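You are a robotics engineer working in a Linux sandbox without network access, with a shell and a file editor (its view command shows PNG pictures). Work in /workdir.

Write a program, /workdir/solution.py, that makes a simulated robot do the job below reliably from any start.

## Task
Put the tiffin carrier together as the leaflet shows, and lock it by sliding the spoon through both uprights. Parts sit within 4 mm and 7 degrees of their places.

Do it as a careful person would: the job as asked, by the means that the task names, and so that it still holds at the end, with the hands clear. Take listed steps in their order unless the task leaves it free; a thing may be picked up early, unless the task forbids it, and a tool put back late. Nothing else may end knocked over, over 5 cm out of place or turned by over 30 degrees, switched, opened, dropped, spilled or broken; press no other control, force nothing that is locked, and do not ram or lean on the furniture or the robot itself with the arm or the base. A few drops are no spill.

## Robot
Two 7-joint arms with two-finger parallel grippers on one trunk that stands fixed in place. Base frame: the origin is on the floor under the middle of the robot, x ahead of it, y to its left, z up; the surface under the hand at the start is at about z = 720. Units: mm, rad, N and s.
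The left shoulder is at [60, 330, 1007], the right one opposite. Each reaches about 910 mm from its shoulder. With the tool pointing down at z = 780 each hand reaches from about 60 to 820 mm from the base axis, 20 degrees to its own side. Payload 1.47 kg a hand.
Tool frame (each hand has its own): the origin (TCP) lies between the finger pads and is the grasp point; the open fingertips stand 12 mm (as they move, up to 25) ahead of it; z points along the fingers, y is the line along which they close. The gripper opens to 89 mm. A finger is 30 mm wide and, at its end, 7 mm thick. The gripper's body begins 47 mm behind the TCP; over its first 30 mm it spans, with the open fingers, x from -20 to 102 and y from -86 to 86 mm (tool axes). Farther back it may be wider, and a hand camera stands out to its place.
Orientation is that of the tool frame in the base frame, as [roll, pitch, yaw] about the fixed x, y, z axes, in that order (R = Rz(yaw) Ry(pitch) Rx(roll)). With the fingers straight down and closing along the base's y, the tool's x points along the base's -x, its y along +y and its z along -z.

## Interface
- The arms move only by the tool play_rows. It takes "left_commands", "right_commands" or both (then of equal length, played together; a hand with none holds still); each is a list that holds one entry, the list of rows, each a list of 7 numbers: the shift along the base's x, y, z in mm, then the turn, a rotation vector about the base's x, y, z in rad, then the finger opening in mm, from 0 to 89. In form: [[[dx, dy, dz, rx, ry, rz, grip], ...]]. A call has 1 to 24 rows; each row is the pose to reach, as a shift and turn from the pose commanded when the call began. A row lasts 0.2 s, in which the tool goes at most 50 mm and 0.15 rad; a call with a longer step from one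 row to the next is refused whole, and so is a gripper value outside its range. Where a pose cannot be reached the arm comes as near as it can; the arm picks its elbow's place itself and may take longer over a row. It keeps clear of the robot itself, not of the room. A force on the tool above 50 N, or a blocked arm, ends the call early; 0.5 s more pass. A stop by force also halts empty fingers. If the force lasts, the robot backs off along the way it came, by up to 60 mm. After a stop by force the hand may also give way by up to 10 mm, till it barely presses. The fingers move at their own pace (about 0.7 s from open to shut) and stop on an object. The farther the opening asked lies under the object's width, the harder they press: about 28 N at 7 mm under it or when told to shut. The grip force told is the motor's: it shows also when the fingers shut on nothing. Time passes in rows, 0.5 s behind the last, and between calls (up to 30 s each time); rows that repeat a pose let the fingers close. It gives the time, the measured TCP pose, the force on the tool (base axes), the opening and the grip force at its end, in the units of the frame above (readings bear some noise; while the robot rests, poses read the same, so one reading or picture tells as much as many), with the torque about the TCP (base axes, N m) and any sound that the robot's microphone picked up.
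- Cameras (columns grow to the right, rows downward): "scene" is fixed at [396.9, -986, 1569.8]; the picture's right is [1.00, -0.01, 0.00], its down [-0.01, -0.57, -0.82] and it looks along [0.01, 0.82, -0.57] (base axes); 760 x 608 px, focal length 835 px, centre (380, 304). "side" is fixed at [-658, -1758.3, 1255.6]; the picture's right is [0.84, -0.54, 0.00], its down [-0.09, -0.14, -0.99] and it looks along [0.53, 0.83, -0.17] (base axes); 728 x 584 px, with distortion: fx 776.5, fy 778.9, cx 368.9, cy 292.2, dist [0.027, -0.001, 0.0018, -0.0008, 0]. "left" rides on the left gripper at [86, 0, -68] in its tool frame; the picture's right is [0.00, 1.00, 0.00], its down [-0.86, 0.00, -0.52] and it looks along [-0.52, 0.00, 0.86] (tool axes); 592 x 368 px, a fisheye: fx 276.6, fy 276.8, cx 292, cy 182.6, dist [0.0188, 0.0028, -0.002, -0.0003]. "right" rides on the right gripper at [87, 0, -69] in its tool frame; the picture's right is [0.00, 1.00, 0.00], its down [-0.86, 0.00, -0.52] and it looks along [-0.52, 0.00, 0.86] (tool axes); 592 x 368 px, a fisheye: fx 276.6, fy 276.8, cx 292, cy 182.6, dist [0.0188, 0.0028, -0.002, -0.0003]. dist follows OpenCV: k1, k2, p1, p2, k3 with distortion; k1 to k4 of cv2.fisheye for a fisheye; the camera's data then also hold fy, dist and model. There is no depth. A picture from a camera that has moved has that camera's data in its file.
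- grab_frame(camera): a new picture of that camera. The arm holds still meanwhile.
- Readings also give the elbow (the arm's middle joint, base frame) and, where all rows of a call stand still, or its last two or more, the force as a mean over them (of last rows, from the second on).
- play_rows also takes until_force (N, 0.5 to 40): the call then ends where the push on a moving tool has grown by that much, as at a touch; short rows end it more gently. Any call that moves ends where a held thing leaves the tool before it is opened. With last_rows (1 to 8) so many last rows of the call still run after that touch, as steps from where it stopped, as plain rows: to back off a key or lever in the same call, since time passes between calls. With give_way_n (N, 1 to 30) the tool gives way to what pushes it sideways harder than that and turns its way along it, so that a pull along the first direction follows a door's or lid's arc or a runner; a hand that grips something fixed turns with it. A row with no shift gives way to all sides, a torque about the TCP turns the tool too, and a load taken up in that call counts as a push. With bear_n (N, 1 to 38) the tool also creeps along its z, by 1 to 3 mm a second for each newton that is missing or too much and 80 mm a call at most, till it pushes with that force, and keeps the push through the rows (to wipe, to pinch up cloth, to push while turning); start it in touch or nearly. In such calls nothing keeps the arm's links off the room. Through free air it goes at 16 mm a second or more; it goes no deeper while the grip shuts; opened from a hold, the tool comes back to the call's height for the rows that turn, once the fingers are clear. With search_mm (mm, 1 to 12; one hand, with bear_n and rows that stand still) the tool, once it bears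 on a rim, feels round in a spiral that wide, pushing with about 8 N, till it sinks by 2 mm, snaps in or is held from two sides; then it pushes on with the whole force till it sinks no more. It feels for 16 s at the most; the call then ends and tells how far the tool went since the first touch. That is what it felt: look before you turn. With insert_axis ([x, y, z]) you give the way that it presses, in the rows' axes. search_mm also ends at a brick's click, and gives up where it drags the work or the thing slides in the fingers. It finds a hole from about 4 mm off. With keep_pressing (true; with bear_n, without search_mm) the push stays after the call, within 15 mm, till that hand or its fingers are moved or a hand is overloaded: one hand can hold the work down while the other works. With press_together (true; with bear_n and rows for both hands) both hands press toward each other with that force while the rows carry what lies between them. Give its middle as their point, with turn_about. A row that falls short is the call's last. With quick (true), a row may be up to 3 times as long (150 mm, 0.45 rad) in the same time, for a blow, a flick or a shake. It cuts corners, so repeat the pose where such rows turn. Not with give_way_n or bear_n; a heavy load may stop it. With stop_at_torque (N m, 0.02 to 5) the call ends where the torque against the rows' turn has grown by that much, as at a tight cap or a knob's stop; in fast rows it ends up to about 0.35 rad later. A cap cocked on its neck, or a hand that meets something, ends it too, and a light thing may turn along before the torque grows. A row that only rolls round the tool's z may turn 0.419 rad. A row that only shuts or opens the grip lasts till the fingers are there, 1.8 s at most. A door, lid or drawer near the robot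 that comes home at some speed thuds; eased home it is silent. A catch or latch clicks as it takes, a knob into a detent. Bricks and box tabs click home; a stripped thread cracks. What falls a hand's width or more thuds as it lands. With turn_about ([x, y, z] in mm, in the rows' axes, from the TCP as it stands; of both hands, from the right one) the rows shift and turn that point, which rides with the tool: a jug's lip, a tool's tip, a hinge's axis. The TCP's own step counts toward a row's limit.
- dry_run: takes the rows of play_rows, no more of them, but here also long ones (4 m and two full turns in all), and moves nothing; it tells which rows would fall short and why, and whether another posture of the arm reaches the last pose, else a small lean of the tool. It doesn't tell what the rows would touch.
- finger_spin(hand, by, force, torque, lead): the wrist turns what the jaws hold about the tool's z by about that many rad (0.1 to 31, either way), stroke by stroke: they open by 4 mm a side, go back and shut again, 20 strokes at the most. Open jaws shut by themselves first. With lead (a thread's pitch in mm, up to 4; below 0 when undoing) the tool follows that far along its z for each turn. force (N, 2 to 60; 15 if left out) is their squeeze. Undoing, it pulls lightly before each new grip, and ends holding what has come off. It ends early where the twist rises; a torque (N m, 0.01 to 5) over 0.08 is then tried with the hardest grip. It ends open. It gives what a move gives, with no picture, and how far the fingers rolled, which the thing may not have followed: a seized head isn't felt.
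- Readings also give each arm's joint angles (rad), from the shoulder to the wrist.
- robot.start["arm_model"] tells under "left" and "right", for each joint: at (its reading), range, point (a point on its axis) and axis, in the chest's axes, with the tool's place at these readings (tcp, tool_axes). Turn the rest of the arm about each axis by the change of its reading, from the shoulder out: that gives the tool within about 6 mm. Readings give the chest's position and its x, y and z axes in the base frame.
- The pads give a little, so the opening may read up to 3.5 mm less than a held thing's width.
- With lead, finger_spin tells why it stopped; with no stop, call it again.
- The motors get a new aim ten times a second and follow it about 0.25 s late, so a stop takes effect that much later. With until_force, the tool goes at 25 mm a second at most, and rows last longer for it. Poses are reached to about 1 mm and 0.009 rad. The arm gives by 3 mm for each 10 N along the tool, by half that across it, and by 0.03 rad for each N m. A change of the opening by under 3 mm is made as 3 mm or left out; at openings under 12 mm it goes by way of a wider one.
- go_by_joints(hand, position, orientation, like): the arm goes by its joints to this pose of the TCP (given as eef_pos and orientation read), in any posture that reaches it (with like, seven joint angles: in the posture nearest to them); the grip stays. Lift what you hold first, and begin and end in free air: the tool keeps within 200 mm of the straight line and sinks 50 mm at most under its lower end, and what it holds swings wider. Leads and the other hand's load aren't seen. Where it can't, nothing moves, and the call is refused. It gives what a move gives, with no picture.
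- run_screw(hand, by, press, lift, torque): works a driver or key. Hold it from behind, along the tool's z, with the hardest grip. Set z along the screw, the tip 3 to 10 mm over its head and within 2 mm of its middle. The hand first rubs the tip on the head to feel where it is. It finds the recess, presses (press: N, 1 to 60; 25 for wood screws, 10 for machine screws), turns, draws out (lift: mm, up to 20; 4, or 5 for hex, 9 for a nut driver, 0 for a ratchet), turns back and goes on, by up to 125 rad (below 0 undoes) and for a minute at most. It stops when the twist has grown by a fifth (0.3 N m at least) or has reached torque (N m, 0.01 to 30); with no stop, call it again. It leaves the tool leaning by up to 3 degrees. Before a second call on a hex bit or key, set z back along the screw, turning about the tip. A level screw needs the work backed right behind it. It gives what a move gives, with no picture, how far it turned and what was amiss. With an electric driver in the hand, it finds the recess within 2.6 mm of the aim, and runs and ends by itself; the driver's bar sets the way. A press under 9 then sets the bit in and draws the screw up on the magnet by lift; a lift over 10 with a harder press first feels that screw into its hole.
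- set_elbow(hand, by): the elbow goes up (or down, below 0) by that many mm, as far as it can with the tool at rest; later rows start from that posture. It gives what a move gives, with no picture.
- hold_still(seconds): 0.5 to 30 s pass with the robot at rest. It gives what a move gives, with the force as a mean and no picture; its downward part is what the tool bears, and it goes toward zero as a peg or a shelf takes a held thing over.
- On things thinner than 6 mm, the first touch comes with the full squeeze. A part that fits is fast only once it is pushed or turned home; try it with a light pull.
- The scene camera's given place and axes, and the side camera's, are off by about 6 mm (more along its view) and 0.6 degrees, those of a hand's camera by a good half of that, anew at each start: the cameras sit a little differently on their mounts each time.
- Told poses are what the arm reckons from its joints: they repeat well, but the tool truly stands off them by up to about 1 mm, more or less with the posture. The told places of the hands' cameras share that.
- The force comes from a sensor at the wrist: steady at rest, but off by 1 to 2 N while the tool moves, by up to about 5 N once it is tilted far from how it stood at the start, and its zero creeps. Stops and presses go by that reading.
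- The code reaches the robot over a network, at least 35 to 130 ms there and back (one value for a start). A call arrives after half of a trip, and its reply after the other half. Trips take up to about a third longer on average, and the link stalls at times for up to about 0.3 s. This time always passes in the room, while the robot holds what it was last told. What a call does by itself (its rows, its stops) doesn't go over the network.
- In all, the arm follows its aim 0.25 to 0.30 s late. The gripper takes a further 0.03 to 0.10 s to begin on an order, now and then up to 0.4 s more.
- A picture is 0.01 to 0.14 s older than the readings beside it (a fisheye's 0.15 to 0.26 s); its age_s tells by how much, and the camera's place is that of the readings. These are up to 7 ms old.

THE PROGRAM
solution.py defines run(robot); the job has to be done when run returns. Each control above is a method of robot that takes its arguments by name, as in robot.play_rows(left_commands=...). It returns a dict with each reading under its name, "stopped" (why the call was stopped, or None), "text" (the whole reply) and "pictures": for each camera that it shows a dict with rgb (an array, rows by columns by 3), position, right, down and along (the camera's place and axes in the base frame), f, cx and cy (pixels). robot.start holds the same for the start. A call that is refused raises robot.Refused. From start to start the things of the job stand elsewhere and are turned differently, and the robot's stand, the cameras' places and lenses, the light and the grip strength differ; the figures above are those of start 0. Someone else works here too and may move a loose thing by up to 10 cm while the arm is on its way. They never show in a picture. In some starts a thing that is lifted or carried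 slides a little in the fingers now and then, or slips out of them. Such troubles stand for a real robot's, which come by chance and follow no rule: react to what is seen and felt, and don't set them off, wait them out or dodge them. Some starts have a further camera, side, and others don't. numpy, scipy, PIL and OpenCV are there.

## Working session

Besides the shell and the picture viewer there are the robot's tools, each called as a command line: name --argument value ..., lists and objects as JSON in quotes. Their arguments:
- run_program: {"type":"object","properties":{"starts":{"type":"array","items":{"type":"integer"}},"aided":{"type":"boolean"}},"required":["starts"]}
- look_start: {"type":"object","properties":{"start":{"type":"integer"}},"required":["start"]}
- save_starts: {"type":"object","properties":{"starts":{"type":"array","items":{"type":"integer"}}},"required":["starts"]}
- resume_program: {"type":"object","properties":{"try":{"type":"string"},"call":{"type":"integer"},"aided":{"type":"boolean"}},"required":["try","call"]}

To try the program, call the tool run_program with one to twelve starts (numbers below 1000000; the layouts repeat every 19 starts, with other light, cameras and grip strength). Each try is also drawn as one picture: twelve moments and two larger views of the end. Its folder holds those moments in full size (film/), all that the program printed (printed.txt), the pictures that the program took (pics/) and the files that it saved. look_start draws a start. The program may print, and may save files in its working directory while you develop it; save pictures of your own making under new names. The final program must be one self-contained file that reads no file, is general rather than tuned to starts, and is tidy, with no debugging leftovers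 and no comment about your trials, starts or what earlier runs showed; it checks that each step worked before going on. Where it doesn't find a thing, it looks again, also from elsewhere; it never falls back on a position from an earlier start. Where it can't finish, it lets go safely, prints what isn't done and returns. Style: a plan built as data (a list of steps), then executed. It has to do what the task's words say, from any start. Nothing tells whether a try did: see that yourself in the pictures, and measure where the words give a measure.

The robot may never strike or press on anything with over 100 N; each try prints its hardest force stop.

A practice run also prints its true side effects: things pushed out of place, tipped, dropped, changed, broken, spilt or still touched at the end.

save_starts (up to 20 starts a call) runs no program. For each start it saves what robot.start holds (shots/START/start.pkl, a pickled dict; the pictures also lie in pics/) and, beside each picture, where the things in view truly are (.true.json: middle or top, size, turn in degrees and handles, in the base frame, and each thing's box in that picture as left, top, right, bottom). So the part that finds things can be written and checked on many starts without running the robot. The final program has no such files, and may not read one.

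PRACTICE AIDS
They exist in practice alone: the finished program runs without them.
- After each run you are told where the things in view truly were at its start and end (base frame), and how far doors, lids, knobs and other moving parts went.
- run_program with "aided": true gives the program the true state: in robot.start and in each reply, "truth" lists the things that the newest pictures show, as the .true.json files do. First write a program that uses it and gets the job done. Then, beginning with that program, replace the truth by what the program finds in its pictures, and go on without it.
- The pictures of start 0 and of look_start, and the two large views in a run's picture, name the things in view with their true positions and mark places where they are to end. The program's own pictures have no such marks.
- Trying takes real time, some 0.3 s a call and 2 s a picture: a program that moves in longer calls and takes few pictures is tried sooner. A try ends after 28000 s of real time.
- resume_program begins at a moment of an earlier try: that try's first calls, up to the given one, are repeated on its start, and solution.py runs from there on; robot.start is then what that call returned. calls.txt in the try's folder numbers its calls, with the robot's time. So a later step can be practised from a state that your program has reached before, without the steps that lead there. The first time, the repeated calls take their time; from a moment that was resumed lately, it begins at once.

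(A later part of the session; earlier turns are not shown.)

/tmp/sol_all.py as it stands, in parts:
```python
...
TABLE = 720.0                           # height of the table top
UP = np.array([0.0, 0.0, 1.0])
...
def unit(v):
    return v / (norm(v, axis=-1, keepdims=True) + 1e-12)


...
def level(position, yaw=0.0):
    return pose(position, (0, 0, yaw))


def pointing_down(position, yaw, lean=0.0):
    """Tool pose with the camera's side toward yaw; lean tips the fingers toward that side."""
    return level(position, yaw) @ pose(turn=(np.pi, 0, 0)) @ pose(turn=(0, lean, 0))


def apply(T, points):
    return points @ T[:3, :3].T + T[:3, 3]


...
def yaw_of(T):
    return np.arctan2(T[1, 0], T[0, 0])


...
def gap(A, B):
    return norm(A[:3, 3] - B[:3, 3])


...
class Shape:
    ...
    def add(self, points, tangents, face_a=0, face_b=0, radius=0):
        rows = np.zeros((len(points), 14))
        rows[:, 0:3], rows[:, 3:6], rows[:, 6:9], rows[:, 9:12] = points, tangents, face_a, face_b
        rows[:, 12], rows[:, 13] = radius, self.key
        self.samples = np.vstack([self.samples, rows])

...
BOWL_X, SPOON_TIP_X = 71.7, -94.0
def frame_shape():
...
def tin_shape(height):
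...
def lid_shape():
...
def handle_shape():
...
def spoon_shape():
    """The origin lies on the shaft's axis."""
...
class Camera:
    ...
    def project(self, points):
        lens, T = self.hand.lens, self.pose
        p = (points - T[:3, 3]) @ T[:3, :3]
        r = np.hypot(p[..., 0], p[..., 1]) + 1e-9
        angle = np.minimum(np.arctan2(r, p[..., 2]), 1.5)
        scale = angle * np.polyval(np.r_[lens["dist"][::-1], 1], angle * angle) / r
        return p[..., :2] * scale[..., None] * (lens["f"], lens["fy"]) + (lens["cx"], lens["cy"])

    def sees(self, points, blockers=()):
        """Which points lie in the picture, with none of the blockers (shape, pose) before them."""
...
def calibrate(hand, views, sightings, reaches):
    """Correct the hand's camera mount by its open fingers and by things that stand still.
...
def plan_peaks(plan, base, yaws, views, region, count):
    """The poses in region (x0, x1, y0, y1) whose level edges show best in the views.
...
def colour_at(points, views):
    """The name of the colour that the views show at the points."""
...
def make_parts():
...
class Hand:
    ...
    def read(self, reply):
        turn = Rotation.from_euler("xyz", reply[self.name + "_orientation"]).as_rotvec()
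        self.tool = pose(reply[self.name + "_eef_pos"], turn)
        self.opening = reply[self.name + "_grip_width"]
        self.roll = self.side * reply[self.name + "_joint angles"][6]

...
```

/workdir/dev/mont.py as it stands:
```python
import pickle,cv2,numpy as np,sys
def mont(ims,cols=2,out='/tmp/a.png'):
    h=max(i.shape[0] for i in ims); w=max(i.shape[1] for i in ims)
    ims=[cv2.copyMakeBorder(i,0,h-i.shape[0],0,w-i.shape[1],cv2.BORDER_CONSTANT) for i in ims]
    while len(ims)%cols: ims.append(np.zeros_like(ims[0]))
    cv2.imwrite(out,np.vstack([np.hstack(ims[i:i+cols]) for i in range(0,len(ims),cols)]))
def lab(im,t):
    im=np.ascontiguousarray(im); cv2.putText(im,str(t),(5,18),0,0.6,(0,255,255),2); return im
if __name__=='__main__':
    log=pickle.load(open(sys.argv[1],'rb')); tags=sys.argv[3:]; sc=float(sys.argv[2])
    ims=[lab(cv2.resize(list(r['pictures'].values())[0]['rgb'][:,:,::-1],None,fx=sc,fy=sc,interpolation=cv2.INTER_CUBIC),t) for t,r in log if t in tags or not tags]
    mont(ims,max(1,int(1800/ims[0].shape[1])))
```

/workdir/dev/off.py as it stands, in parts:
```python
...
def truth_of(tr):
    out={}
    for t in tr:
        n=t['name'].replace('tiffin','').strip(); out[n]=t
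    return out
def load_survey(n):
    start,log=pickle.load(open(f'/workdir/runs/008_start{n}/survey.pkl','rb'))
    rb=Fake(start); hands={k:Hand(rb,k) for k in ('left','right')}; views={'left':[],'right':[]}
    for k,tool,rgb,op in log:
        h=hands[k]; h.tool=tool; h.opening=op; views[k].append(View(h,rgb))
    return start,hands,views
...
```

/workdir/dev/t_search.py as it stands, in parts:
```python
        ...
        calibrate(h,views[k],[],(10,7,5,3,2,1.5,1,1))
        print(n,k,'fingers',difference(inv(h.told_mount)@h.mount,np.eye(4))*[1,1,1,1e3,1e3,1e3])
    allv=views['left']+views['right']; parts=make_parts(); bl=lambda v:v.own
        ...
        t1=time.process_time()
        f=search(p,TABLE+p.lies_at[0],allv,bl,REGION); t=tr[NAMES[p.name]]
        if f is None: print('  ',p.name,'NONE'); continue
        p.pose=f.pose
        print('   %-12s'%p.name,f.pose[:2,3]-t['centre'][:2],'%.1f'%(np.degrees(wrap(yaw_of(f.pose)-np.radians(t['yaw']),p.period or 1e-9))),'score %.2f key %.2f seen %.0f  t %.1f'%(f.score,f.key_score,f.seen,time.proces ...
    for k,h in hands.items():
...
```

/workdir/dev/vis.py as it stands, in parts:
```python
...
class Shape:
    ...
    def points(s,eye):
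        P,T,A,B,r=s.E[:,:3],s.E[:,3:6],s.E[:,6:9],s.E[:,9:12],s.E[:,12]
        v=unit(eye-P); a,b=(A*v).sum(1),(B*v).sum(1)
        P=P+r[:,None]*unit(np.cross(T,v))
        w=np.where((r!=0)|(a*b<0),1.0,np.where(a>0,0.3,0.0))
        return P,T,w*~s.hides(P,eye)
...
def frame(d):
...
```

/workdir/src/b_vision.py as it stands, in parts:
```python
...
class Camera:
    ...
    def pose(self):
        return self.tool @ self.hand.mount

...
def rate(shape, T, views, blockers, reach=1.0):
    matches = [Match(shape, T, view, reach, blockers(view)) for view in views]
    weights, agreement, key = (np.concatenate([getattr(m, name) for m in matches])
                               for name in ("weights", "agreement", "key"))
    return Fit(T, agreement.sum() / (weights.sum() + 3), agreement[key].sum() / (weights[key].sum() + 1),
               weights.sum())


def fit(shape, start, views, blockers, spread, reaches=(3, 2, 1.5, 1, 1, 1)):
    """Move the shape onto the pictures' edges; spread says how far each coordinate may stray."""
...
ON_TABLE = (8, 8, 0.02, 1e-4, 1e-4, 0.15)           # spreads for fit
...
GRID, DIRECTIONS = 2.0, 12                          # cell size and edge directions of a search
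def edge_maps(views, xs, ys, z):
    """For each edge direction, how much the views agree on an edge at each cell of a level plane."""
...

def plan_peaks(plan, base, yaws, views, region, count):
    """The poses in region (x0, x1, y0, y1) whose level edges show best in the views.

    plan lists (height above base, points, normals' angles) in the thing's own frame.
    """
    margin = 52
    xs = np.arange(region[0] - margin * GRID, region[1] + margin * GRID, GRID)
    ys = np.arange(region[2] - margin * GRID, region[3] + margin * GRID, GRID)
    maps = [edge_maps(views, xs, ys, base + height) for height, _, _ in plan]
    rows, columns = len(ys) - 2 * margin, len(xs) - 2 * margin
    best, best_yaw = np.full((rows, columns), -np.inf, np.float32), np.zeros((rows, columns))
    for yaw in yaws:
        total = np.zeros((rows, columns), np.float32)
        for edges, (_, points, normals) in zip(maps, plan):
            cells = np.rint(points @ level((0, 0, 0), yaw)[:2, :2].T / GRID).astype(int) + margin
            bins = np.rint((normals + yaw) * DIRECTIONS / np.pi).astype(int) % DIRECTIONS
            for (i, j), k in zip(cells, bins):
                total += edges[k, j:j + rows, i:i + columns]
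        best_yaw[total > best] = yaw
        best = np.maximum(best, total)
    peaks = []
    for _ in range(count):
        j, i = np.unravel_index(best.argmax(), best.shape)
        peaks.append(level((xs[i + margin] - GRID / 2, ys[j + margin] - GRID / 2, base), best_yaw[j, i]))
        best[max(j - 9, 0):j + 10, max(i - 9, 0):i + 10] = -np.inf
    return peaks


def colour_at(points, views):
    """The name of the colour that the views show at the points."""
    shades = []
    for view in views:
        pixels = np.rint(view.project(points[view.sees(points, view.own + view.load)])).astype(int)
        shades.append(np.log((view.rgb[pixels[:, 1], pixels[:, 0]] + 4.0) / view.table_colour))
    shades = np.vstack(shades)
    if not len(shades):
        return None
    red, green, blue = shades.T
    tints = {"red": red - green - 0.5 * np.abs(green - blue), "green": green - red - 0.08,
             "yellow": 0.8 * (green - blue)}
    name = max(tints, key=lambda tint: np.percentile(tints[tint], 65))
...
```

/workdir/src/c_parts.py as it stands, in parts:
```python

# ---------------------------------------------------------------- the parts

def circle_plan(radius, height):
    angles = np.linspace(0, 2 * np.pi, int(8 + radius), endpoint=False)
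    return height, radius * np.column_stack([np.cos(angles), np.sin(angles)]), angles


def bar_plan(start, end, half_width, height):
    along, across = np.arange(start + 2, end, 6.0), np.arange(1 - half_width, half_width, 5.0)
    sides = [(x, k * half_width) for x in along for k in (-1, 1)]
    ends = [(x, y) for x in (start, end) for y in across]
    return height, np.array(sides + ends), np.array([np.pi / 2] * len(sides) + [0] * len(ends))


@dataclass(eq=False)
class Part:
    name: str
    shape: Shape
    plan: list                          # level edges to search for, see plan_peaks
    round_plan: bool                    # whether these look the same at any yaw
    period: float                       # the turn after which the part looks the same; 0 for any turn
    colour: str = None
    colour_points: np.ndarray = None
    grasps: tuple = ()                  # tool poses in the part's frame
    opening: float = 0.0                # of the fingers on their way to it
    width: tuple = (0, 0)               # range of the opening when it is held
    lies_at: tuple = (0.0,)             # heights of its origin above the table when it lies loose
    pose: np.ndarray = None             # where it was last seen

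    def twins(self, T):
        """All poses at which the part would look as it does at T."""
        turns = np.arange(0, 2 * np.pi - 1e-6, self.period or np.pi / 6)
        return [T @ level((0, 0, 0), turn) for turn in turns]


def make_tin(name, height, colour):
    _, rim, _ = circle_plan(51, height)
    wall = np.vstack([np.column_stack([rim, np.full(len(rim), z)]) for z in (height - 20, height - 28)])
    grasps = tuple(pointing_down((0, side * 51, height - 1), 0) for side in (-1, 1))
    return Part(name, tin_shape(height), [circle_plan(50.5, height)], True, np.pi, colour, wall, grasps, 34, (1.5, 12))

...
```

```bash
cd /workdir; cat > dev/t_peaks.py <<'EOF'
import sys; sys.path.insert(0,'/workdir/dev')
from off import *
NAMES={'frame':'frame','deep tin':'deep  tin','medium tin':'medium  tin','shallow tin':'shallow  tin','lid':'lid','handle':'handle','spoon':'spoon'}
REGION=(200,950,-450,700)
for n in map(int,sys.argv[1:]):
    start,hands,views=load_survey(n); tr=truth_of(start['truth']); t0=time.process_time()
    for k,h in hands.items():
        calibrate(h,views[k],[],(10,7,5,3,2,1.5,1,1))
    allv=views['left']+views['right']; parts=make_parts(); bl=lambda v:v.own
    print(n)
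    for p in parts.values():
        if NAMES[p.name] not in tr: print('no truth',p.name); continue
        t=tr[NAMES[p.name]]
        yaws = [0.0] if p.round_plan else np.arange(0, p.period, 0.04)
        pk=plan_peaks(p.plan,TABLE+p.lies_at[0],yaws,allv,REGION,12)
        d=[norm(T[:2,3]-t['centre'][:2]) for T in pk]; i=int(np.argmin(d))
        T=level((*t['centre'][:2],TABLE+p.lies_at[0]),np.radians(t['yaw']))
        s=''
        if p.colour:
            sh=[]
            for v in allv:
                pts=apply(T,p.colour_points); px=np.rint(v.project(pts[v.sees(pts,v.own)])).astype(int)
                sh.append(np.log((v.rgb[px[:,1],px[:,0]]+4.)/v.table_colour))
            sh=np.vstack(sh); r,g,b=sh.T
            s='%s r-g %s g-b %s lum %s'%(colour_at(pts,allv),np.percentile(r-g,[10,35,65,90]),np.percentile(g-b,[10,35,65,90]),np.percentile(sh.mean(1),[10,50,90]))
        print('  %-12s rank %d d %.1f'%(p.name,i,d[i]),s)
EOF
python3 dev/t_peaks.py 1 2 3 4 6 8 > /tmp/o1 & python3 dev/t_peaks.py 9 10 13 14 16 25 > /tmp/o2; wait; cat /tmp/o1 /tmp/o2
```

```text
1
  frame        rank 0 d 0.0 
  deep tin     rank 0 d 1.4 steel r-g [-0.2  -0.17 -0.11 -0.05] g-b [-0.11 -0.07 -0.03  0.01] lum [-1.05 -0.47 -0.  ]
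  medium tin   rank 0 d 1.0 yellow r-g [-0.01  0.07  0.1   0.14] g-b [-0.02  0.13  0.18  0.31] lum [-1.07 -0.52 -0.11]
  shallow tin  rank 0 d 3.0 red r-g [0.04 0.18 0.25 0.58] g-b [-0.11 -0.06  0.01  0.06] lum [-1.25 -0.71 -0.28]
  lid          rank 0 d 0.0 steel r-g [-0.04 -0.03 -0.02 -0.01] g-b [-0.12 -0.11 -0.1  -0.07] lum [-1.19 -0.78 -0.61]
  handle       rank 0 d 2.2 black r-g [-0.06 -0.04 -0.03 -0.  ] g-b [-0.11 -0.09 -0.07 -0.04] lum [-1.33 -1.27 -0.98]
  spoon        rank 0 d 2.2 
2
  frame        rank 0 d 2.2 
  deep tin     rank 0 d 1.4 steel r-g [-0.28 -0.18 -0.14 -0.05] g-b [-0.11 -0.07 -0.02  0.01] lum [-1.12 -0.7  -0.12]
  medium tin   rank 0 d 0.0 yellow r-g [0.   0.07 0.1  0.17] g-b [-0.    0.12  0.2   0.54] lum [-1.01 -0.44 -0.11]
  shallow tin  rank 0 d 3.2 red r-g [0.02 0.16 0.24 0.6 ] g-b [-0.11 -0.06 -0.02  0.06] lum [-1.19 -0.72 -0.2 ]
  lid          rank 0 d 1.0 steel r-g [-0.04 -0.03 -0.01  0.  ] g-b [-0.13 -0.1  -0.1  -0.01] lum [-1.   -0.65 -0.32]
  handle       rank 0 d 2.2 steel r-g [-0.06 -0.04 -0.03 -0.02] g-b [-0.12 -0.11 -0.1  -0.08] lum [-1.37 -0.9  -0.77]
  spoon        rank 3 d 2.2 
3
  frame        rank 0 d 3.2 
  deep tin     rank 0 d 3.6 steel r-g [-0.46 -0.19 -0.12 -0.04] g-b [-0.11 -0.06 -0.01  0.02] lum [-1.22 -0.77 -0.22]
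  medium tin   rank 0 d 1.0 yellow r-g [-0.01  0.06  0.09  0.12] g-b [-0.02  0.11  0.18  0.26] lum [-0.93 -0.44 -0.06]
  shallow tin  rank 0 d 5.4 red r-g [0.13 0.24 0.41 0.84] g-b [-0.1  -0.06  0.03  0.11] lum [-1.39 -0.84 -0.44]
  lid          rank 0 d 1.0 steel r-g [-0.06 -0.04 -0.03 -0.02] g-b [-0.14 -0.13 -0.12 -0.11] lum [-1.25 -0.9  -0.68]
  handle       rank 0 d 1.4 black r-g [-0.09 -0.07 -0.05 -0.02] g-b [-0.13 -0.1  -0.09 -0.07] lum [-1.57 -1.36 -1.25]
  spoon        rank 0 d 3.6 
4
  frame        rank 0 d 1.0 
  deep tin     rank 0 d 2.2 steel r-g [-0.28 -0.19 -0.15 -0.04] g-b [-0.11 -0.08 -0.02  0.01] lum [-1.26 -0.78 -0.09]
  medium tin   rank 0 d 0.0 yellow r-g [0.01 0.08 0.1  0.19] g-b [-0.    0.14  0.19  0.66] lum [-1.12 -0.54 -0.14]
  shallow tin  rank 0 d 1.4 red r-g [0.05 0.13 0.2  0.28] g-b [-0.12 -0.09 -0.04  0.01] lum [-1.07 -0.66 -0.18]
  lid          rank 0 d 2.2 steel r-g [-0.05 -0.04 -0.03 -0.02] g-b [-0.16 -0.13 -0.12 -0.1 ] lum [-1.02 -0.74 -0.35]
  handle       rank 0 d 1.0 steel r-g [-0.08 -0.05 -0.03 -0.02] g-b [-0.13 -0.1  -0.09 -0.08] lum [-1.53 -0.94 -0.8 ]
  spoon        rank 8 d 329.2 
6
  frame        rank 0 d 1.0 
  deep tin     rank 0 d 2.2 steel r-g [-0.27 -0.18 -0.12 -0.06] g-b [-0.1  -0.06 -0.02  0.01] lum [-1.08 -0.63 -0.26]
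  medium tin   rank 0 d 1.0 yellow r-g [0.01 0.07 0.11 0.19] g-b [0.04 0.15 0.22 0.56] lum [-0.98 -0.53 -0.16]
  shallow tin  rank 1 d 1.0 red r-g [0.09 0.23 0.34 0.74] g-b [-0.09 -0.02  0.04  0.08] lum [-1.28 -0.79 -0.28]
  lid          rank 0 d 1.4 black r-g [-0.1  -0.06 -0.03 -0.02] g-b [-0.13 -0.11 -0.1  -0.08] lum [-1.4  -1.18 -0.91]
  handle       rank 0 d 1.0 black r-g [-0.06 -0.04 -0.02  0.  ] g-b [-0.13 -0.11 -0.09 -0.05] lum [-1.47 -1.18 -0.95]
  spoon        rank 0 d 1.0 
8
  frame        rank 0 d 1.0 
  deep tin     rank 0 d 1.0 steel r-g [-0.48 -0.2  -0.11 -0.04] g-b [-0.11 -0.07 -0.01  0.03] lum [-1.35 -0.84 -0.1 ]
  medium tin   rank 0 d 1.0 yellow r-g [-0.01  0.06  0.11  0.19] g-b [-0.04  0.13  0.22  0.6 ] lum [-1.02 -0.65  0.06]
  shallow tin  rank 1 d 2.8 red r-g [0.06 0.22 0.32 0.77] g-b [-0.09 -0.04  0.02  0.1 ] lum [-1.37 -0.81 -0.26]
  lid          rank 0 d 0.0 steel r-g [-0.06 -0.03 -0.03 -0.02] g-b [-0.15 -0.11 -0.1  -0.1 ] lum [-1.2  -0.48 -0.28]
  handle       rank 0 d 2.2 steel r-g [-0.07 -0.04 -0.03 -0.01] g-b [-0.13 -0.11 -0.1  -0.07] lum [-1.32 -0.95 -0.79]
  spoon        rank 0 d 2.2 
9
  frame        rank 0 d 2.2 
  deep tin     rank 0 d 2.2 steel r-g [-0.32 -0.18 -0.1  -0.04] g-b [-0.12 -0.06 -0.03  0.02] lum [-1.15 -0.67  0.05]
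  medium tin   rank 0 d 2.0 yellow r-g [0.01 0.08 0.1  0.19] g-b [0.02 0.13 0.2  0.53] lum [-1.09 -0.58 -0.14]
  shallow tin  rank 1 d 2.2 red r-g [0.02 0.15 0.23 0.47] g-b [-0.12 -0.05  0.    0.06] lum [-1.19 -0.72 -0.35]
  lid          rank 0 d 1.0 steel r-g [-0.07 -0.05 -0.05 -0.04] g-b [-0.16 -0.15 -0.12 -0.11] lum [-1.28 -0.73 -0.43]
  handle       rank 11 d 281.5 black r-g [-0.06 -0.05 -0.02 -0.  ] g-b [-0.12 -0.11 -0.08 -0.01] lum [-1.48 -1.16 -0.53]
  spoon        rank 0 d 2.2 
10
  frame        rank 0 d 1.0 
  deep tin     rank 0 d 1.0 steel r-g [-0.24 -0.17 -0.11 -0.03] g-b [-0.11 -0.08 -0.04  0.  ] lum [-1.14 -0.65  0.05]
  medium tin   rank 0 d 1.0 steel r-g [-0.01  0.05  0.09  0.14] g-b [-0.04  0.08  0.16  0.3 ] lum [-0.98 -0.48  0.05]
  shallow tin  rank 1 d 0.0 red r-g [-0.02  0.11  0.21  0.29] g-b [-0.1  -0.06 -0.02  0.03] lum [-1.12 -0.55 -0.2 ]
  lid          rank 0 d 1.4 black r-g [-0.06 -0.05 -0.03 -0.03] g-b [-0.13 -0.13 -0.11 -0.09] lum [-1.33 -1.25 -1.03]
  handle       rank 0 d 1.4 steel r-g [-0.06 -0.05 -0.03 -0.02] g-b [-0.11 -0.11 -0.09 -0.06] lum [-1.34 -0.99 -0.71]
  spoon        rank 0 d 2.2 
13
  frame        rank 0 d 2.2 
  deep tin     rank 0 d 2.0 steel r-g [-0.29 -0.17 -0.13 -0.05] g-b [-0.12 -0.08 -0.02  0.01] lum [-1.11 -0.7  -0.02]
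  medium tin   rank 1 d 3.2 yellow r-g [0.   0.05 0.1  0.2 ] g-b [-0.02  0.07  0.19  0.68] lum [-1.14 -0.6   0.01]
  shallow tin  rank 0 d 2.2 red r-g [0.03 0.2  0.25 0.54] g-b [-0.1  -0.06  0.02  0.05] lum [-1.18 -0.66 -0.3 ]
  lid          rank 0 d 2.2 steel r-g [-0.06 -0.03 -0.03 -0.01] g-b [-0.12 -0.11 -0.11 -0.1 ] lum [-1.15 -0.82 -0.28]
  handle       rank 0 d 2.0 black r-g [-0.07 -0.05 -0.03 -0.01] g-b [-0.11 -0.11 -0.09 -0.08] lum [-1.43 -1.37 -0.94]
  spoon        rank 0 d 4.1 
14
  frame        rank 0 d 1.4 
  deep tin     rank 0 d 1.4 steel r-g [-0.39 -0.18 -0.15 -0.03] g-b [-0.12 -0.09 -0.04  0.01] lum [-1.34 -0.8  -0.05]
  medium tin   rank 0 d 0.0 yellow r-g [0.   0.06 0.09 0.16] g-b [-0.02  0.11  0.2   0.34] lum [-1.09 -0.41  0.01]
  shallow tin  rank 0 d 0.0 red r-g [0.04 0.17 0.24 0.47] g-b [-0.1  -0.05  0.    0.05] lum [-1.17 -0.73 -0.29]
  lid          rank 0 d 1.4 steel r-g [-0.05 -0.04 -0.03 -0.02] g-b [-0.13 -0.12 -0.11 -0.09] lum [-1.16 -0.8  -0.63]
  handle       rank 0 d 1.0 black r-g [-0.05 -0.04 -0.03 -0.01] g-b [-0.13 -0.11 -0.09 -0.08] lum [-1.39 -1.28 -0.97]
  spoon        rank 0 d 1.0 
16
  frame        rank 0 d 1.0 
  deep tin     rank 0 d 1.4 steel r-g [-0.19 -0.15 -0.09 -0.05] g-b [-0.11 -0.07 -0.02  0.02] lum [-1.09 -0.51 -0.01]
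  medium tin   rank 1 d 1.0 yellow r-g [0.02 0.08 0.1  0.21] g-b [0.02 0.16 0.22 0.72] lum [-1.08 -0.52 -0.03]
  shallow tin  rank 0 d 2.2 red r-g [-0.01  0.1   0.22  0.37] g-b [-0.1  -0.06 -0.01  0.05] lum [-1.16 -0.61 -0.22]
  lid          rank 0 d 0.0 steel r-g [-0.04 -0.04 -0.02 -0.01] g-b [-0.13 -0.11 -0.1  -0.08] lum [-0.91 -0.78 -0.3 ]
  handle       rank 0 d 2.2 black r-g [-0.05 -0.04 -0.02  0.01] g-b [-0.12 -0.1  -0.08 -0.06] lum [-1.41 -1.27 -1.14]
  spoon        rank 11 d 341.1 
25
  frame        rank 0 d 1.0 
  deep tin     rank 0 d 1.0 steel r-g [-0.49 -0.17 -0.12 -0.04] g-b [-0.11 -0.07 -0.03 -0.  ] lum [-1.01 -0.64 -0.23]
  medium tin   rank 0 d 1.0 yellow r-g [0.01 0.08 0.1  0.2 ] g-b [0.02 0.13 0.21 0.6 ] lum [-0.97 -0.54 -0.14]
  shallow tin  rank 1 d 2.2 red r-g [0.07 0.23 0.34 0.71] g-b [-0.11 -0.05  0.02  0.07] lum [-1.2  -0.76 -0.31]
  lid          rank 0 d 1.4 black r-g [-0.05 -0.05 -0.04 -0.03] g-b [-0.12 -0.11 -0.11 -0.1 ] lum [-1.34 -1.17 -0.92]
  handle       rank 0 d 1.0 black r-g [-0.05 -0.04 -0.03 -0.02] g-b [-0.12 -0.11 -0.09 -0.07] lum [-1.39 -1.2  -1.  ]
  spoon        rank 0 d 2.2 
```

```bash
cd /workdir; python3 - <<'EOF'
import sys; sys.path.insert(0,'dev')
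from off import *
ims=[]
for n in (4,9):
    start,hands,views=load_survey(n)
    ims+=[lab(v.rgb[:,:,::-1],k+str(n)) for k in views for v in views[k]]
    print([(t['name'],t['centre'],t['yaw']) for t in start['truth'] if 'spoon' in t['name'] or 'handle' in t['name']])
mont(ims,3)
EOF
```

```text
[('tiffin handle', [492.0, -133.0, 756.0], -42.0), ('tiffin spoon', [530.0, 151.0, 744.0], -90.0)]
[('tiffin handle', [586.0, -4.0, 756.0], 57.0), ('tiffin spoon', [630.0, 201.0, 744.0], -90.0)]
```

View /tmp/a.png

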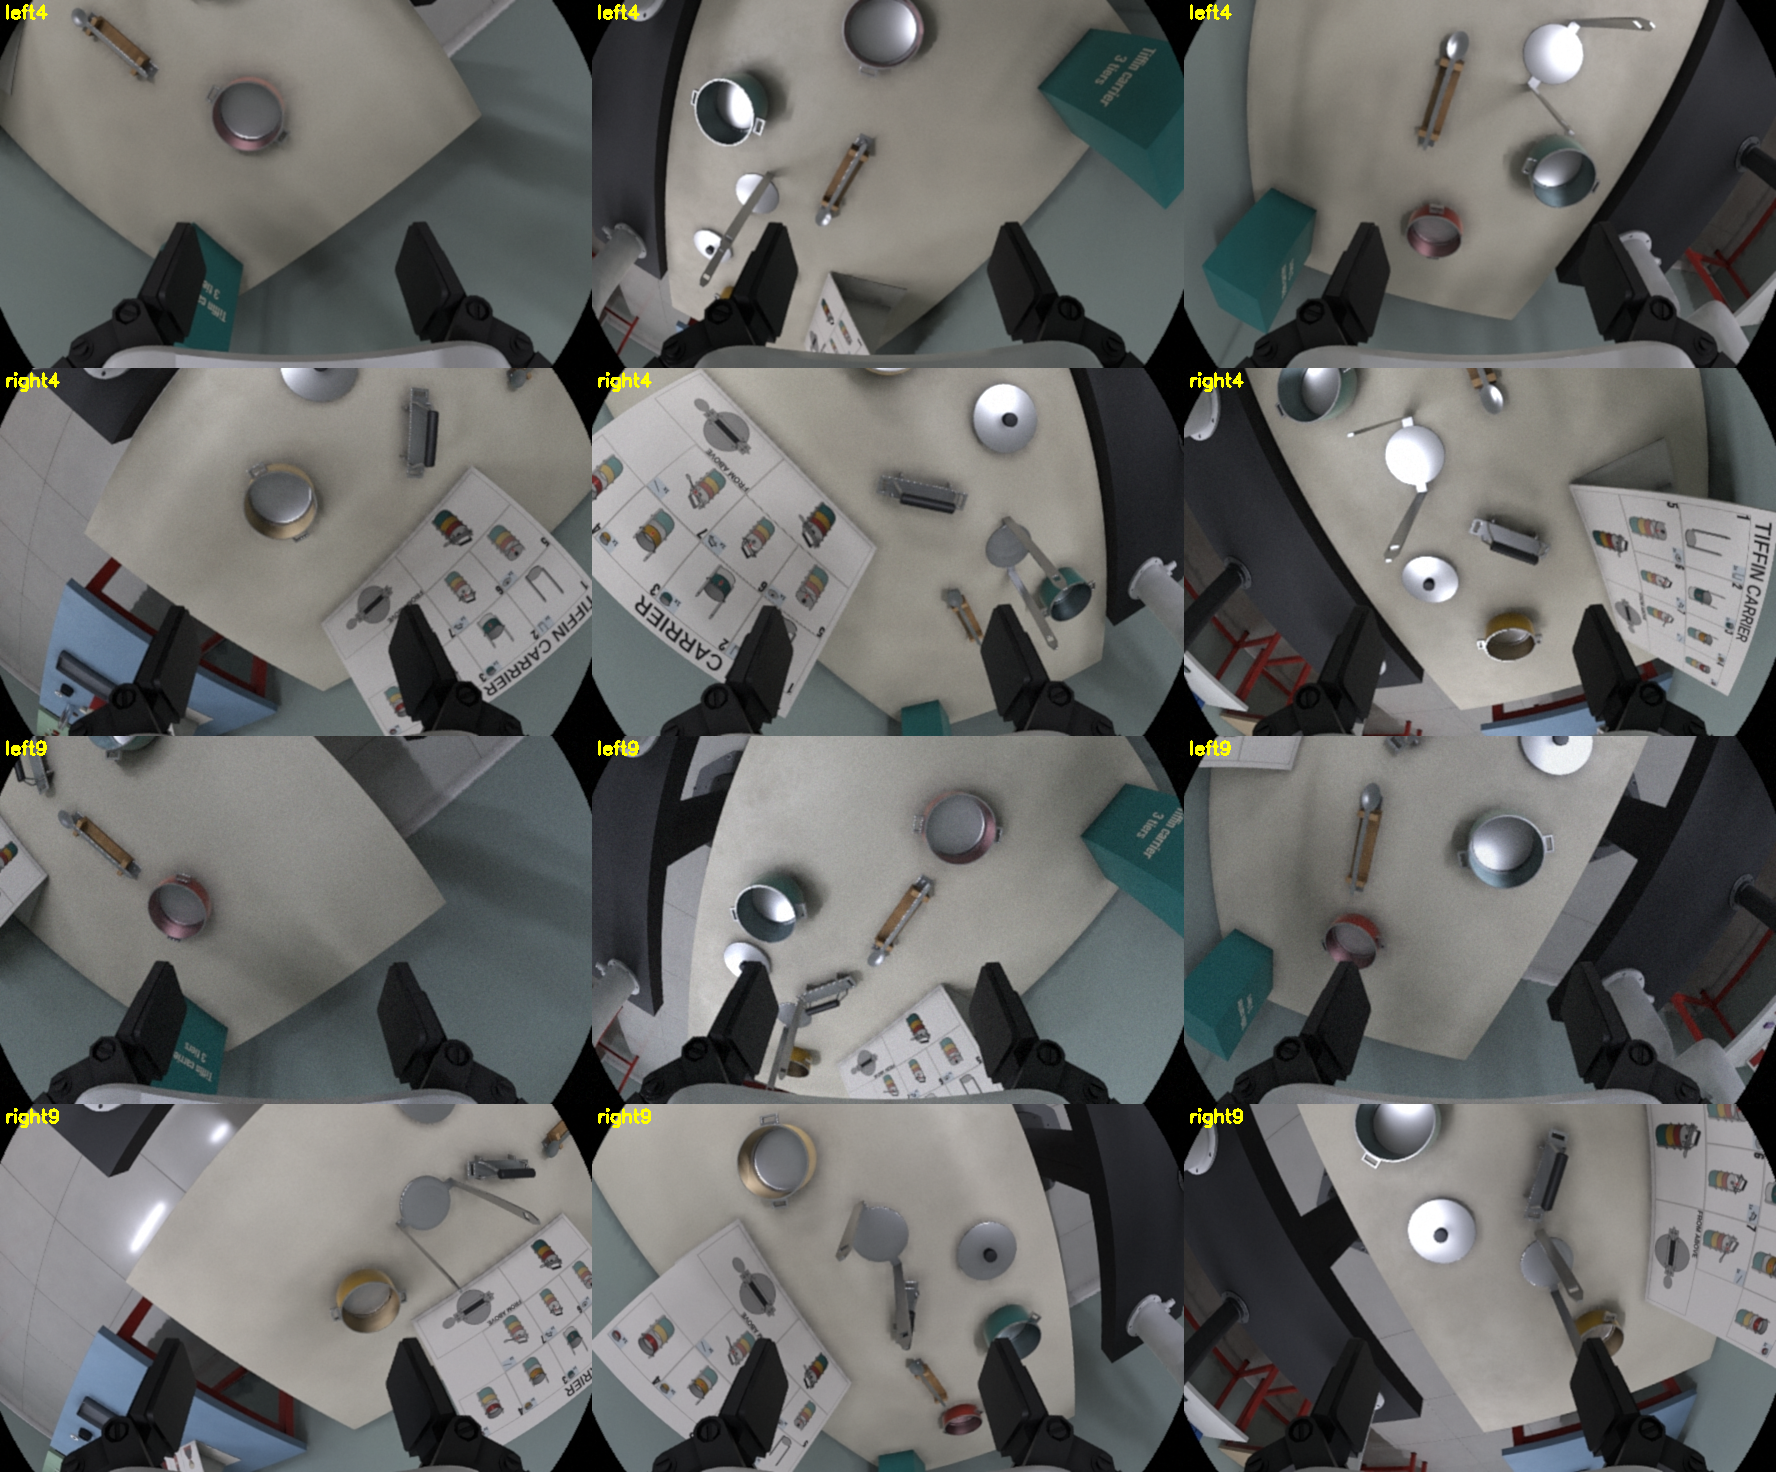

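```bash
cd /workdir; python3 - <<'EOF'
import re
s=open('src/b_vision.py').read()
a=s.index('def plan_peaks'); 
s=s[:a]+'''def plan_peaks(plan, base, yaws, views, region, count):
    """The poses in region (x0, x1, y0, y1) whose level edges show best in the views.

    plan lists (height above base, marks); a mark is x, y, the edge normal's angle and a weight.
    """
    margin = int(max(norm(marks[:, :2], axis=1).max() for _, marks in plan) / GRID) + 2
    xs = np.arange(region[0] - margin * GRID, region[1] + margin * GRID, GRID)
    ys = np.arange(region[2] - margin * GRID, region[3] + margin * GRID, GRID)
    maps = [edge_maps(views, xs, ys, base + height) for height, _ in plan]
    rows, columns = len(ys) - 2 * margin, len(xs) - 2 * margin
    best, best_yaw = np.full((rows, columns), -np.inf, np.float32), np.zeros((rows, columns))
    for yaw in yaws:
        total = np.zeros((rows, columns), np.float32)
        for edges, (_, marks) in zip(maps, plan):
            cells = np.rint(marks[:, :2] @ level((0, 0, 0), yaw)[:2, :2].T / GRID).astype(int) + margin
            bins = np.rint((marks[:, 2] + yaw) * DIRECTIONS / np.pi).astype(int) % DIRECTIONS
            for (i, j), k, weight in zip(cells, bins, marks[:, 3]):
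                total += float(weight) * edges[k, j:j + rows, i:i + columns]
        best_yaw[total > best] = yaw
        best = np.maximum(best, total)
    peaks = []
    for _ in range(count):
        j, i = np.unravel_index(best.argmax(), best.shape)
        peaks.append(level((xs[i + margin] - GRID / 2, ys[j + margin] - GRID / 2, base), best_yaw[j, i]))
        best[max(j - 7, 0):j + 8, max(i - 7, 0):i + 8] = -np.inf
    return peaks


TINTS = {"steel": (-0.04, -0.10), "green": (-0.17, -0.05), "yellow": (0.08, 0.16), "red": (0.22, -0.02)}


def colour_at(points, views):
    """The tint, as log ratios red/green and green/blue against the table, that most of the points show."""
    shades = []
    for view in views:
        pixels = np.rint(view.project(points[view.sees(points, view.own + view.load)])).astype(int)
        shades.append(-np.diff(np.log((view.rgb[pixels[:, 1], pixels[:, 0]] + 4.0) / view.table_colour)))
    shades = np.vstack(shades) - TINTS["steel"]
    votes = {name: np.sum((unit(shades) @ unit(np.subtract(tint, TINTS["steel"])) > 0.9)
                          & (norm(shades, axis=1) > 0.09)) for name, tint in TINTS.items()}
    name = max(votes, key=votes.get)
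    return name if votes[name] > 0.2 * len(shades) else "steel"
'''
open('src/b_vision.py','w').write(s)
open('src/c_parts.py','w').write('''

# ---------------------------------------------------------------- the parts

def oval_plan(height, a, b=None, centre=0.0):
    b = b or a
    angles = np.linspace(0, 2 * np.pi, int(8 + a), endpoint=False)
    c, s = np.cos(angles), np.sin(angles)
    return height, np.column_stack([centre + a * c, b * s, np.arctan2(a * s, b * c), np.ones(len(c))])


def bar_plan(height, start, end, half_width):
    """Edges that run on past the bar's ends count against it."""
    along, beyond = np.arange(start + 2, end, 6.0), np.arange(12, 50, 6.0)
    sides = [(x, k * half_width, np.pi / 2, 1) for x in along for k in (-1, 1)]
    ends = [(x, y, 0, 1) for x in (start, end) for y in np.arange(1 - half_width, half_width, 4.0)]
    clear = [(x, k * half_width, np.pi / 2, -0.4 * len(along) / len(beyond))
             for x in np.r_[start - beyond, end + beyond] for k in (-1, 1)]
    return height, np.array(sides + ends + clear)


@dataclass
class Grasp:
    """Tool poses in a part's frame."""
    closing: np.ndarray                 # as the fingers close
    carrying: np.ndarray                # once the part has settled between the pads
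    cost: float


def pinches(fingertips, leans, tips=(0,)):
    """Grasps with the fingertips at this point. Leaning and tipping buy reach; the first lean is the best."""
    for lean, tip in itertools.product(leans, tips):
        carrying = pointing_down(np.add(fingertips, 15 * abs(np.sin(lean)) * UP), 0, lean) @ pose((0, 0, -24))
        yield Grasp(carrying @ pose(turn=(tip, 0, 0)), carrying, 12 * abs(lean - leans[0]) + 20 * abs(tip))


@dataclass(eq=False)
class Part:
    name: str
    shape: Shape
    plan: list                          # level edges to search for, see plan_peaks
    round_plan: bool                    # whether these look the same at any yaw
    period: float                       # the turn after which the part looks the same; 0 for any turn
    grasps: tuple = ()
    opening: float = 0.0                # of the fingers on their way to it
    width: tuple = (0, 0)               # range of the opening when it is held
    colour: str = None
    colour_points: np.ndarray = None
    lies_at: tuple = (0.0,)             # heights of its origin above the table when it lies loose
    pose: np.ndarray = None             # where it was last seen

    def twins(self, T):
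        """All poses at which the part would look as it does at T."""
        turns = np.arange(0, 2 * np.pi - 1e-6, self.period or np.pi / 6)
        return [T @ level((0, 0, 0), turn) for turn in turns]


LEANS = (0, -0.2, 0.2, -0.35, 0.35)


def make_tin(name, height, colour):
    rim = oval_plan(height, 50.5)
    wall = np.array([(x, y, height - depth) for x, y in rim[1][:, :2] for depth in (20, 28)])
    grasps = [g for side in (-1, 1) for g in pinches((0, side * 51, height - 25), LEANS, (0, -0.3, 0.3))]
    return Part(name, tin_shape(height), [rim], True, np.pi, grasps, 36, (1.5, 12), colour, wall)


def make_parts():
    parts = [
        Part("frame", frame_shape(), [oval_plan(3, 46)], True, np.pi),
        make_tin("deep tin", 62, "green"),
        make_tin("medium tin", 52, "yellow"),
        make_tin("shallow tin", 42, "red"),
        Part("lid", lid_shape(), [oval_plan(8, 52.6), oval_plan(22, 10.5)], True, 0,
             list(pinches((0, 0, 11.5), LEANS)), 46, (16, 25)),
        Part("handle", handle_shape(), [bar_plan(22, -68, 68, 14), bar_plan(65, -38, 38, 8)], False, np.pi,
             list(pinches((0, 0, 52), LEANS)), 44, (11, 19)),
        Part("spoon", spoon_shape(), [bar_plan(1, SPOON_TIP_X, 50, 4), oval_plan(1, 21, 14, BOWL_X)], False,
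             2 * np.pi, list(pinches((BOWL_X, 0, -12), (-0.24, -0.15, -0.42, 0))), 46, (22, 31), lies_at=(25.6, 3.0)),
    ]
    return {part.name: part for part in parts}


def search(part, base, views, blockers, region):
    """Fits of the part in the region, with its origin at height base."""
    yaws = [0.0] if part.round_plan else np.arange(0, part.period, 0.04)
    peaks = plan_peaks(part.plan, base, yaws, views, region, 5 if part.round_plan else 10)
    peaks = [T for T in peaks if not part.colour or colour_at(apply(T, part.colour_points), views) == part.colour]
    if part.round_plan and part.period:
        peaks = [best_yaw(part.shape, T, views, blockers) for T in peaks[:3]]
    peaks.sort(key=lambda T: -rate(part.shape, T, views, blockers, 2.0).merit)
    return [fit(part.shape, T, views, blockers, ON_TABLE) for T in peaks[:3]]


def best_yaw(shape, T, views, blockers):
    nearest = sorted((view for view in views if view.sees(T[None, :3, 3])[0]), key=lambda view: gap(view.pose, T))
    turns = [T @ level((0, 0, 0), yaw) for yaw in np.arange(0, np.pi, 0.06)]
    return max(turns, key=lambda turned: rate(shape, turned, nearest[:3] or views, blockers, 2.0).key_score)
''')
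s=open('dev/t_search.py').read()
s=s.replace("f=search(p,TABLE+p.lies_at[0],allv,bl,REGION); t=tr[NAMES[p.name]]","fs=sorted(search(p,TABLE+p.lies_at[0],allv,bl,REGION),key=lambda f:-f.merit); f=fs[0] if fs else None; t=tr[NAMES[p.name]]")
s=s.replace("time.process_time()-t1))","time.process_time()-t1),np.array([g.merit for g in fs[1:] if gap(g.pose,f.pose)>5]))")
s=s.replace("        print(n,k,'fingers'","        if 0:print(n,k,'fingers'")
open('dev/t_search.py','w').write(s)
EOF
export OMP_NUM_THREADS=1 OPENBLAS_NUM_THREADS=1; python3 dev/t_search.py 1 2 3 4 6 8 > /tmp/o1 2>&1 & python3 dev/t_search.py 9 10 13 14 16 25 > /tmp/o2 2>&1; wait; cat /tmp/o1 /tmp/o2 | grep -v joint
```

```text
   frame        [-0.12 -0.  ] -0.3 score 0.69 key 0.71 seen 585  t 4.4 [0.15 0.15]
   deep tin     [-0.72 -0.07] 0.4 score 0.56 key 0.57 seen 406  t 1.8 []
   medium tin   [-0.3  -0.08] 0.5 score 0.49 key 0.46 seen 344  t 2.9 [0.13 0.1 ]
   shallow tin  [-0.57 -1.22] 0.0 score 0.51 key 0.39 seen 232  t 1.8 []
   lid          [-0.21 -0.49] 0.0 score 0.76 key 0.75 seen 178  t 2.7 [0.21 0.17]
   handle       [0.31 0.51] -0.3 score 0.58 key 0.46 seen 404  t 5.1 [0.18 0.18]
   spoon        [-0.55 -0.38] 0.4 score 0.67 key 0.63 seen 300  t 6.0 [0.21 0.2 ]
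time 26.547896139
   frame        [ 0.16 -1.08] -0.2 score 0.70 key 0.72 seen 755  t 4.3 [0.18 0.16]
   deep tin     [ 0.99 -1.11] -0.7 score 0.61 key 0.61 seen 337  t 1.8 []
   medium tin   [-0.02 -0.32] 0.6 score 0.56 key 0.47 seen 282  t 2.3 [0.12]
   shallow tin  [ 1.84 -2.56] -1.5 score 0.56 key 0.48 seen 230  t 1.8 []
   lid          [ 0.38 -0.4 ] -0.0 score 0.67 key 0.63 seen 160  t 2.8 [0.21 0.21]
   handle       [-0.03 -1.68] 0.2 score 0.68 key 0.61 seen 412  t 5.3 [0.45 0.26]
   spoon        [ 0.35 -1.39] 0.1 score 0.71 key 0.65 seen 313  t 5.9 [0.31 0.3 ]
time 25.96474289
   frame        [-1.96 -1.63] 0.0 score 0.70 key 0.72 seen 553  t 4.4 [0.17 0.16]
   deep tin     [-2.4  -2.17] 0.0 score 0.55 key 0.45 seen 238  t 1.8 []
   medium tin   [-0.49  0.25] -0.2 score 0.60 key 0.55 seen 370  t 2.3 [0.15]
   shallow tin  [-3.67 -3.29] 0.5 score 0.50 key 0.43 seen 157  t 1.8 []
   lid          [-0.91  0.57] -0.0 score 0.65 key 0.66 seen 212  t 2.9 [0.28 0.24]
   handle       [-1.48  1.52] 0.2 score 0.57 key 0.46 seen 384  t 5.0 [0.33 0.24]
   spoon        [-1.85 -0.13] -0.1 score 0.64 key 0.52 seen 276  t 6.0 [0.35 0.33]
time 25.969363092000002
   frame        [ 0.79 -0.5 ] -0.2 score 0.70 key 0.72 seen 649  t 4.3 [0.17 0.15]
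   deep tin     [0.2 1.2] -1.9 score 0.57 key 0.52 seen 384  t 1.8 []
   medium tin   [-1.03  0.2 ] -0.2 score 0.56 key 0.48 seen 228  t 2.8 [0.15 0.15]
   shallow tin  [0.22 0.99] -0.8 score 0.56 key 0.47 seen 298  t 1.8 []
   lid          [ 0.57 -0.95] -0.0 score 0.68 key 0.70 seen 160  t 2.6 [0.27 0.23]
   handle       [-1.21 -0.33] 0.6 score 0.61 key 0.47 seen 349  t 5.0 [0.27 0.26]
   spoon        [0.29 0.25] -0.2 score 0.70 key 0.62 seen 352  t 5.9 [0.33 0.31]
time 25.900100316000007
   frame        [ 0.25 -0.49] -0.0 score 0.71 key 0.71 seen 618  t 4.2 [0.19 0.18]
   deep tin     [ 0.07 -0.32] 0.4 score 0.56 key 0.49 seen 348  t 1.7 []
   medium tin   [ 0.73 -0.21] 0.2 score 0.52 key 0.43 seen 310  t 2.7 [0.16 0.14]
   shallow tin  [-0.66 -0.07] -0.6 score 0.60 key 0.50 seen 258  t 1.7 []
   lid          [-0.24 -0.34] -0.0 score 0.66 key 0.66 seen 203  t 2.5 [0.22 0.22]
   handle       [ 0.19 -0.24] -0.8 score 0.59 key 0.49 seen 542  t 4.9 [0.29 0.25]
   spoon        [-0.11  0.06] 0.1 score 0.66 key 0.60 seen 290  t 5.6 [0.24 0.22]
time 25.287759840999982
   frame        [-1.76  0.71] -0.1 score 0.71 key 0.73 seen 761  t 4.4 [0.17 0.15]
   deep tin     [-0.31 -1.31] 0.2 score 0.51 key 0.47 seen 283  t 1.7 []
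   medium tin   [-0.88 -0.46] -0.5 score 0.67 key 0.61 seen 367  t 2.3 [0.18]
   shallow tin  [ 1.63 -2.11] 0.2 score 0.49 key 0.38 seen 202  t 1.8 []
   lid          [-0.36 -0.35] 0.0 score 0.73 key 0.67 seen 197  t 2.6 [0.28 0.21]
   handle       [ 0.03 -0.36] 0.9 score 0.48 key 0.42 seen 523  t 4.9 [0.24 0.19]
   spoon        [-1.05 -0.09] -0.2 score 0.50 key 0.44 seen 279  t 6.0 [0.33 0.31]
time 25.665352100999996
   frame        [-1.04 -1.09] -0.3 score 0.60 key 0.63 seen 564  t 4.4 [0.2 0.2]
   deep tin     [0.66 0.99] -1.5 score 0.55 key 0.48 seen 439  t 1.8 []
   medium tin   [-1.38 -0.55] 1.0 score 0.50 key 0.43 seen 310  t 2.9 [0.16 0.11]
   shallow tin  [ 1.02 -0.86] -1.0 score 0.50 key 0.39 seen 331  t 1.8 []
   lid          [0.07 0.69] -0.0 score 0.58 key 0.58 seen 178  t 2.7 [0.22 0.21]
   handle       [-279.53   31.92] 34.5 score 0.24 key 0.15 seen 437  t 5.1 [0.18 0.18]
   spoon        [ 1.45 -0.97] -0.3 score 0.58 key 0.50 seen 307  t 6.0 [0.27 0.24]
time 26.70328487
   frame        [-1.27  0.59] -0.3 score 0.64 key 0.67 seen 614  t 4.4 [0.19 0.14]
   deep tin     [-0.56 -0.64] 1.2 score 0.52 key 0.49 seen 385  t 1.8 []
   medium tin   [-0.85 -0.53] 0.6 score 0.55 key 0.47 seen 409  t 2.7 [0.14 0.12]
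   shallow tin  [-0.89 -0.87] -0.2 score 0.47 key 0.45 seen 371  t 1.9 []
   lid          [-1.1   1.08] 0.0 score 0.62 key 0.70 seen 189  t 2.8 [0.27 0.25]
   handle       [-0.01  1.56] -0.2 score 0.57 key 0.50 seen 397  t 5.2 [0.19 0.19]
   spoon        [-2.12 -0.57] 0.2 score 0.57 key 0.53 seen 304  t 5.9 [0.24 0.23]
time 26.648783546
   frame        [-0.88 -2.9 ] -1.2 score 0.54 key 0.57 seen 492  t 4.3 [0.17 0.15]
   deep tin     [ 0.13 -2.26] -0.1 score 0.62 key 0.61 seen 376  t 1.7 []
   medium tin   [-1.13  2.72] -0.4 score 0.47 key 0.39 seen 283  t 2.9 [0.16 0.11]
   shallow tin  [ 0.29 -1.73] 0.7 score 0.48 key 0.39 seen 239  t 1.9 []
   lid          [-2.48 -1.55] 0.0 score 0.56 key 0.58 seen 168  t 2.8 [0.23 0.22]
   handle       [-0.42  2.08] -0.2 score 0.48 key 0.39 seen 379  t 4.9 [0.23 0.21]
   spoon        [ 0.58 -2.96] -0.1 score 0.68 key 0.58 seen 290  t 6.1 [0.27 0.19]
time 26.474400128
   frame        [ 0.19 -0.9 ] 0.2 score 0.67 key 0.68 seen 665  t 4.5 [0.17 0.15]
   deep tin     [-0.64 -0.06] 0.7 score 0.61 key 0.60 seen 279  t 1.8 []
   medium tin   [-0.74  0.8 ] -0.4 score 0.57 key 0.48 seen 287  t 2.7 [0.13 0.11]
   shallow tin  [-0.21  1.07] 0.3 score 0.54 key 0.43 seen 323  t 1.8 []
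   lid          [ 0.37 -0.79] -0.0 score 0.66 key 0.63 seen 165  t 2.7 [0.27 0.22]
   handle       [0.09 0.56] 0.1 score 0.61 key 0.54 seen 665  t 5.0 [0.35 0.28]
   spoon        [-0.67  0.62] 0.0 score 0.68 key 0.57 seen 312  t 5.8 [0.26 0.23]
time 26.11451996000001
   frame        [-0.32  0.68] 0.8 score 0.66 key 0.67 seen 598  t 4.2 [0.16 0.13]
   deep tin     [0.34 1.54] 1.4 score 0.47 key 0.44 seen 429  t 1.7 []
   medium tin   [-0.08  0.96] 0.4 score 0.59 key 0.50 seen 216  t 2.2 [0.13]
   shallow tin  [-0.61 -1.73] -0.7 score 0.43 key 0.37 seen 282  t 1.7 []
   lid          [-0.44  1.33] -0.0 score 0.67 key 0.71 seen 157  t 2.6 [0.3  0.28]
   handle       [0.03 0.8 ] 0.3 score 0.62 key 0.49 seen 377  t 4.8 [0.31 0.22]
   spoon        [-327.71 -314.18] 5.0 score 0.33 key 0.29 seen 291  t 5.6 [0.3  0.29]
time 24.669934698999995
   frame        [ 1.02 -2.16] -0.2 score 0.58 key 0.61 seen 621  t 4.5 [0.17 0.15]
   deep tin     [-0.05 -0.19] 1.4 score 0.44 key 0.41 seen 338  t 1.8 []
   medium tin   [-1.49 -0.05] -0.0 score 0.46 key 0.38 seen 314  t 2.9 [0.11 0.09]
   shallow tin  [-0.99 -1.79] 2.4 score 0.46 key 0.37 seen 255  t 1.7 []
   lid          [-0.36  2.1 ] 0.0 score 0.54 key 0.55 seen 205  t 2.6 [0.23 0.22]
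   handle       [1.02 0.71] 1.3 score 0.47 key 0.42 seen 557  t 5.1 [0.2  0.19]
   spoon        [-1.7  -1.19] 0.5 score 0.50 key 0.42 seen 287  t 6.1 [0.21 0.17]
time 26.68152285100001
```

```bash
cd /workdir; cat > /tmp/t.py <<'EOF'
import sys; sys.path.insert(0,'dev')
from off import *
REGION=(200,950,-450,700)
ims=[]
for n,name in ((9,'handle'),(16,'spoon'),(4,'spoon'),(2,'handle')):
    start,hands,views=load_survey(n); tr=truth_of(start['truth'])
    for k,h in hands.items(): calibrate(h,views[k],[],(10,7,5,3,2,1.5,1,1))
    allv=views['left']+views['right']; p=make_parts()[name]; bl=lambda v:v.own
    t=tr[name]; print(n,t['centre'],t['yaw'])
    pk=plan_peaks(p.plan,TABLE+p.lies_at[0],np.arange(0,p.period,.04),allv,REGION,14)
    for T in pk: print('  ',T[:2,3],'%.0f %.2f'%(np.degrees(yaw_of(T)),rate(p.shape,T,allv,bl,2.).merit))
    xs=np.arange(100,1050,2.); ys=np.arange(-550,800,2.)
    e=edge_maps(allv,xs,ys,TABLE+p.lies_at[0]+p.plan[0][0]); ims.append(cv2.cvtColor((np.clip(e.max(0),0,1)*255*1.3).clip(0,255).astype(np.uint8)[::-1],cv2.COLOR_GRAY2BGR))
mont(ims,4)
EOF
python3 /tmp/t.py
```

```text
9 [586.0, -4.0, 756.0] 57.0
   [307.  89.] 85 0.21
   [307.  71.] 85 0.21
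   [307.  55.] 85 0.21
   [307. 227.] 85 0.20
   [307. 105.] 85 0.21
   [307. 121.] 85 0.22
   [305.  29.] 94 0.23
   [307. 245.] 85 0.19
   [307. 149.] 85 0.20
   [307. 167.] 85 0.21
   [585.  -5.] 57 0.59
   [307. 211.] 85 0.20
   [305. 189.] 96 0.19
   [305.  13.] 94 0.23
16 [530.0, 201.0, 744.0] -90.0
   [203.  75.] 83 0.37
   [203. -31.] 83 0.35
   [203.   3.] 83 0.36
   [203. -97.] -83 0.39
   [203.  39.] 83 0.36
   [203.  93.] 83 0.36
   [ 203. -115.] -83 0.39
   [203. 219.] 83 0.38
   [203.  23.] 83 0.37
   [203. 201.] 83 0.39
   [203. -55.] -83 0.37
   [203. -15.] 83 0.35
   [203. 183.] 83 0.38
   [203. 111.] 83 0.36
4 [530.0, 151.0, 744.0] -90.0
   [205. 133.] 83 0.42
   [205. 117.] 83 0.41
   [205.  19.] -83 0.40
   [205. 149.] 83 0.41
   [531. 149.] -90 0.68
   [205.  63.] 83 0.42
   [205. -57.] -83 0.40
   [205. 223.] 83 0.42
   [205.  81.] 83 0.42
   [205. -75.] -83 0.43
   [205.  39.] -83 0.40
   [205. -35.] -83 0.40
   [205.   3.] -83 0.40
   [205. 101.] 83 0.41
2 [470.0, 17.0, 756.0] 76.0
   [469.  15.] 76 0.70
   [211. -23.] 85 0.25
   [211. -39.] 85 0.23
   [473.  31.] 76 0.46
   [211.  61.] 85 0.27
   [211.  -7.] 85 0.25
   [211.  93.] 96 0.21
   [211. -55.] 85 0.23
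   [211.  77.] 85 0.25
   [211.  17.] 85 0.24
   [211.  45.] 85 0.24
   [211. 169.] 85 0.24
   [211. 185.] 85 0.26
   [211. 109.] 85 0.22
```

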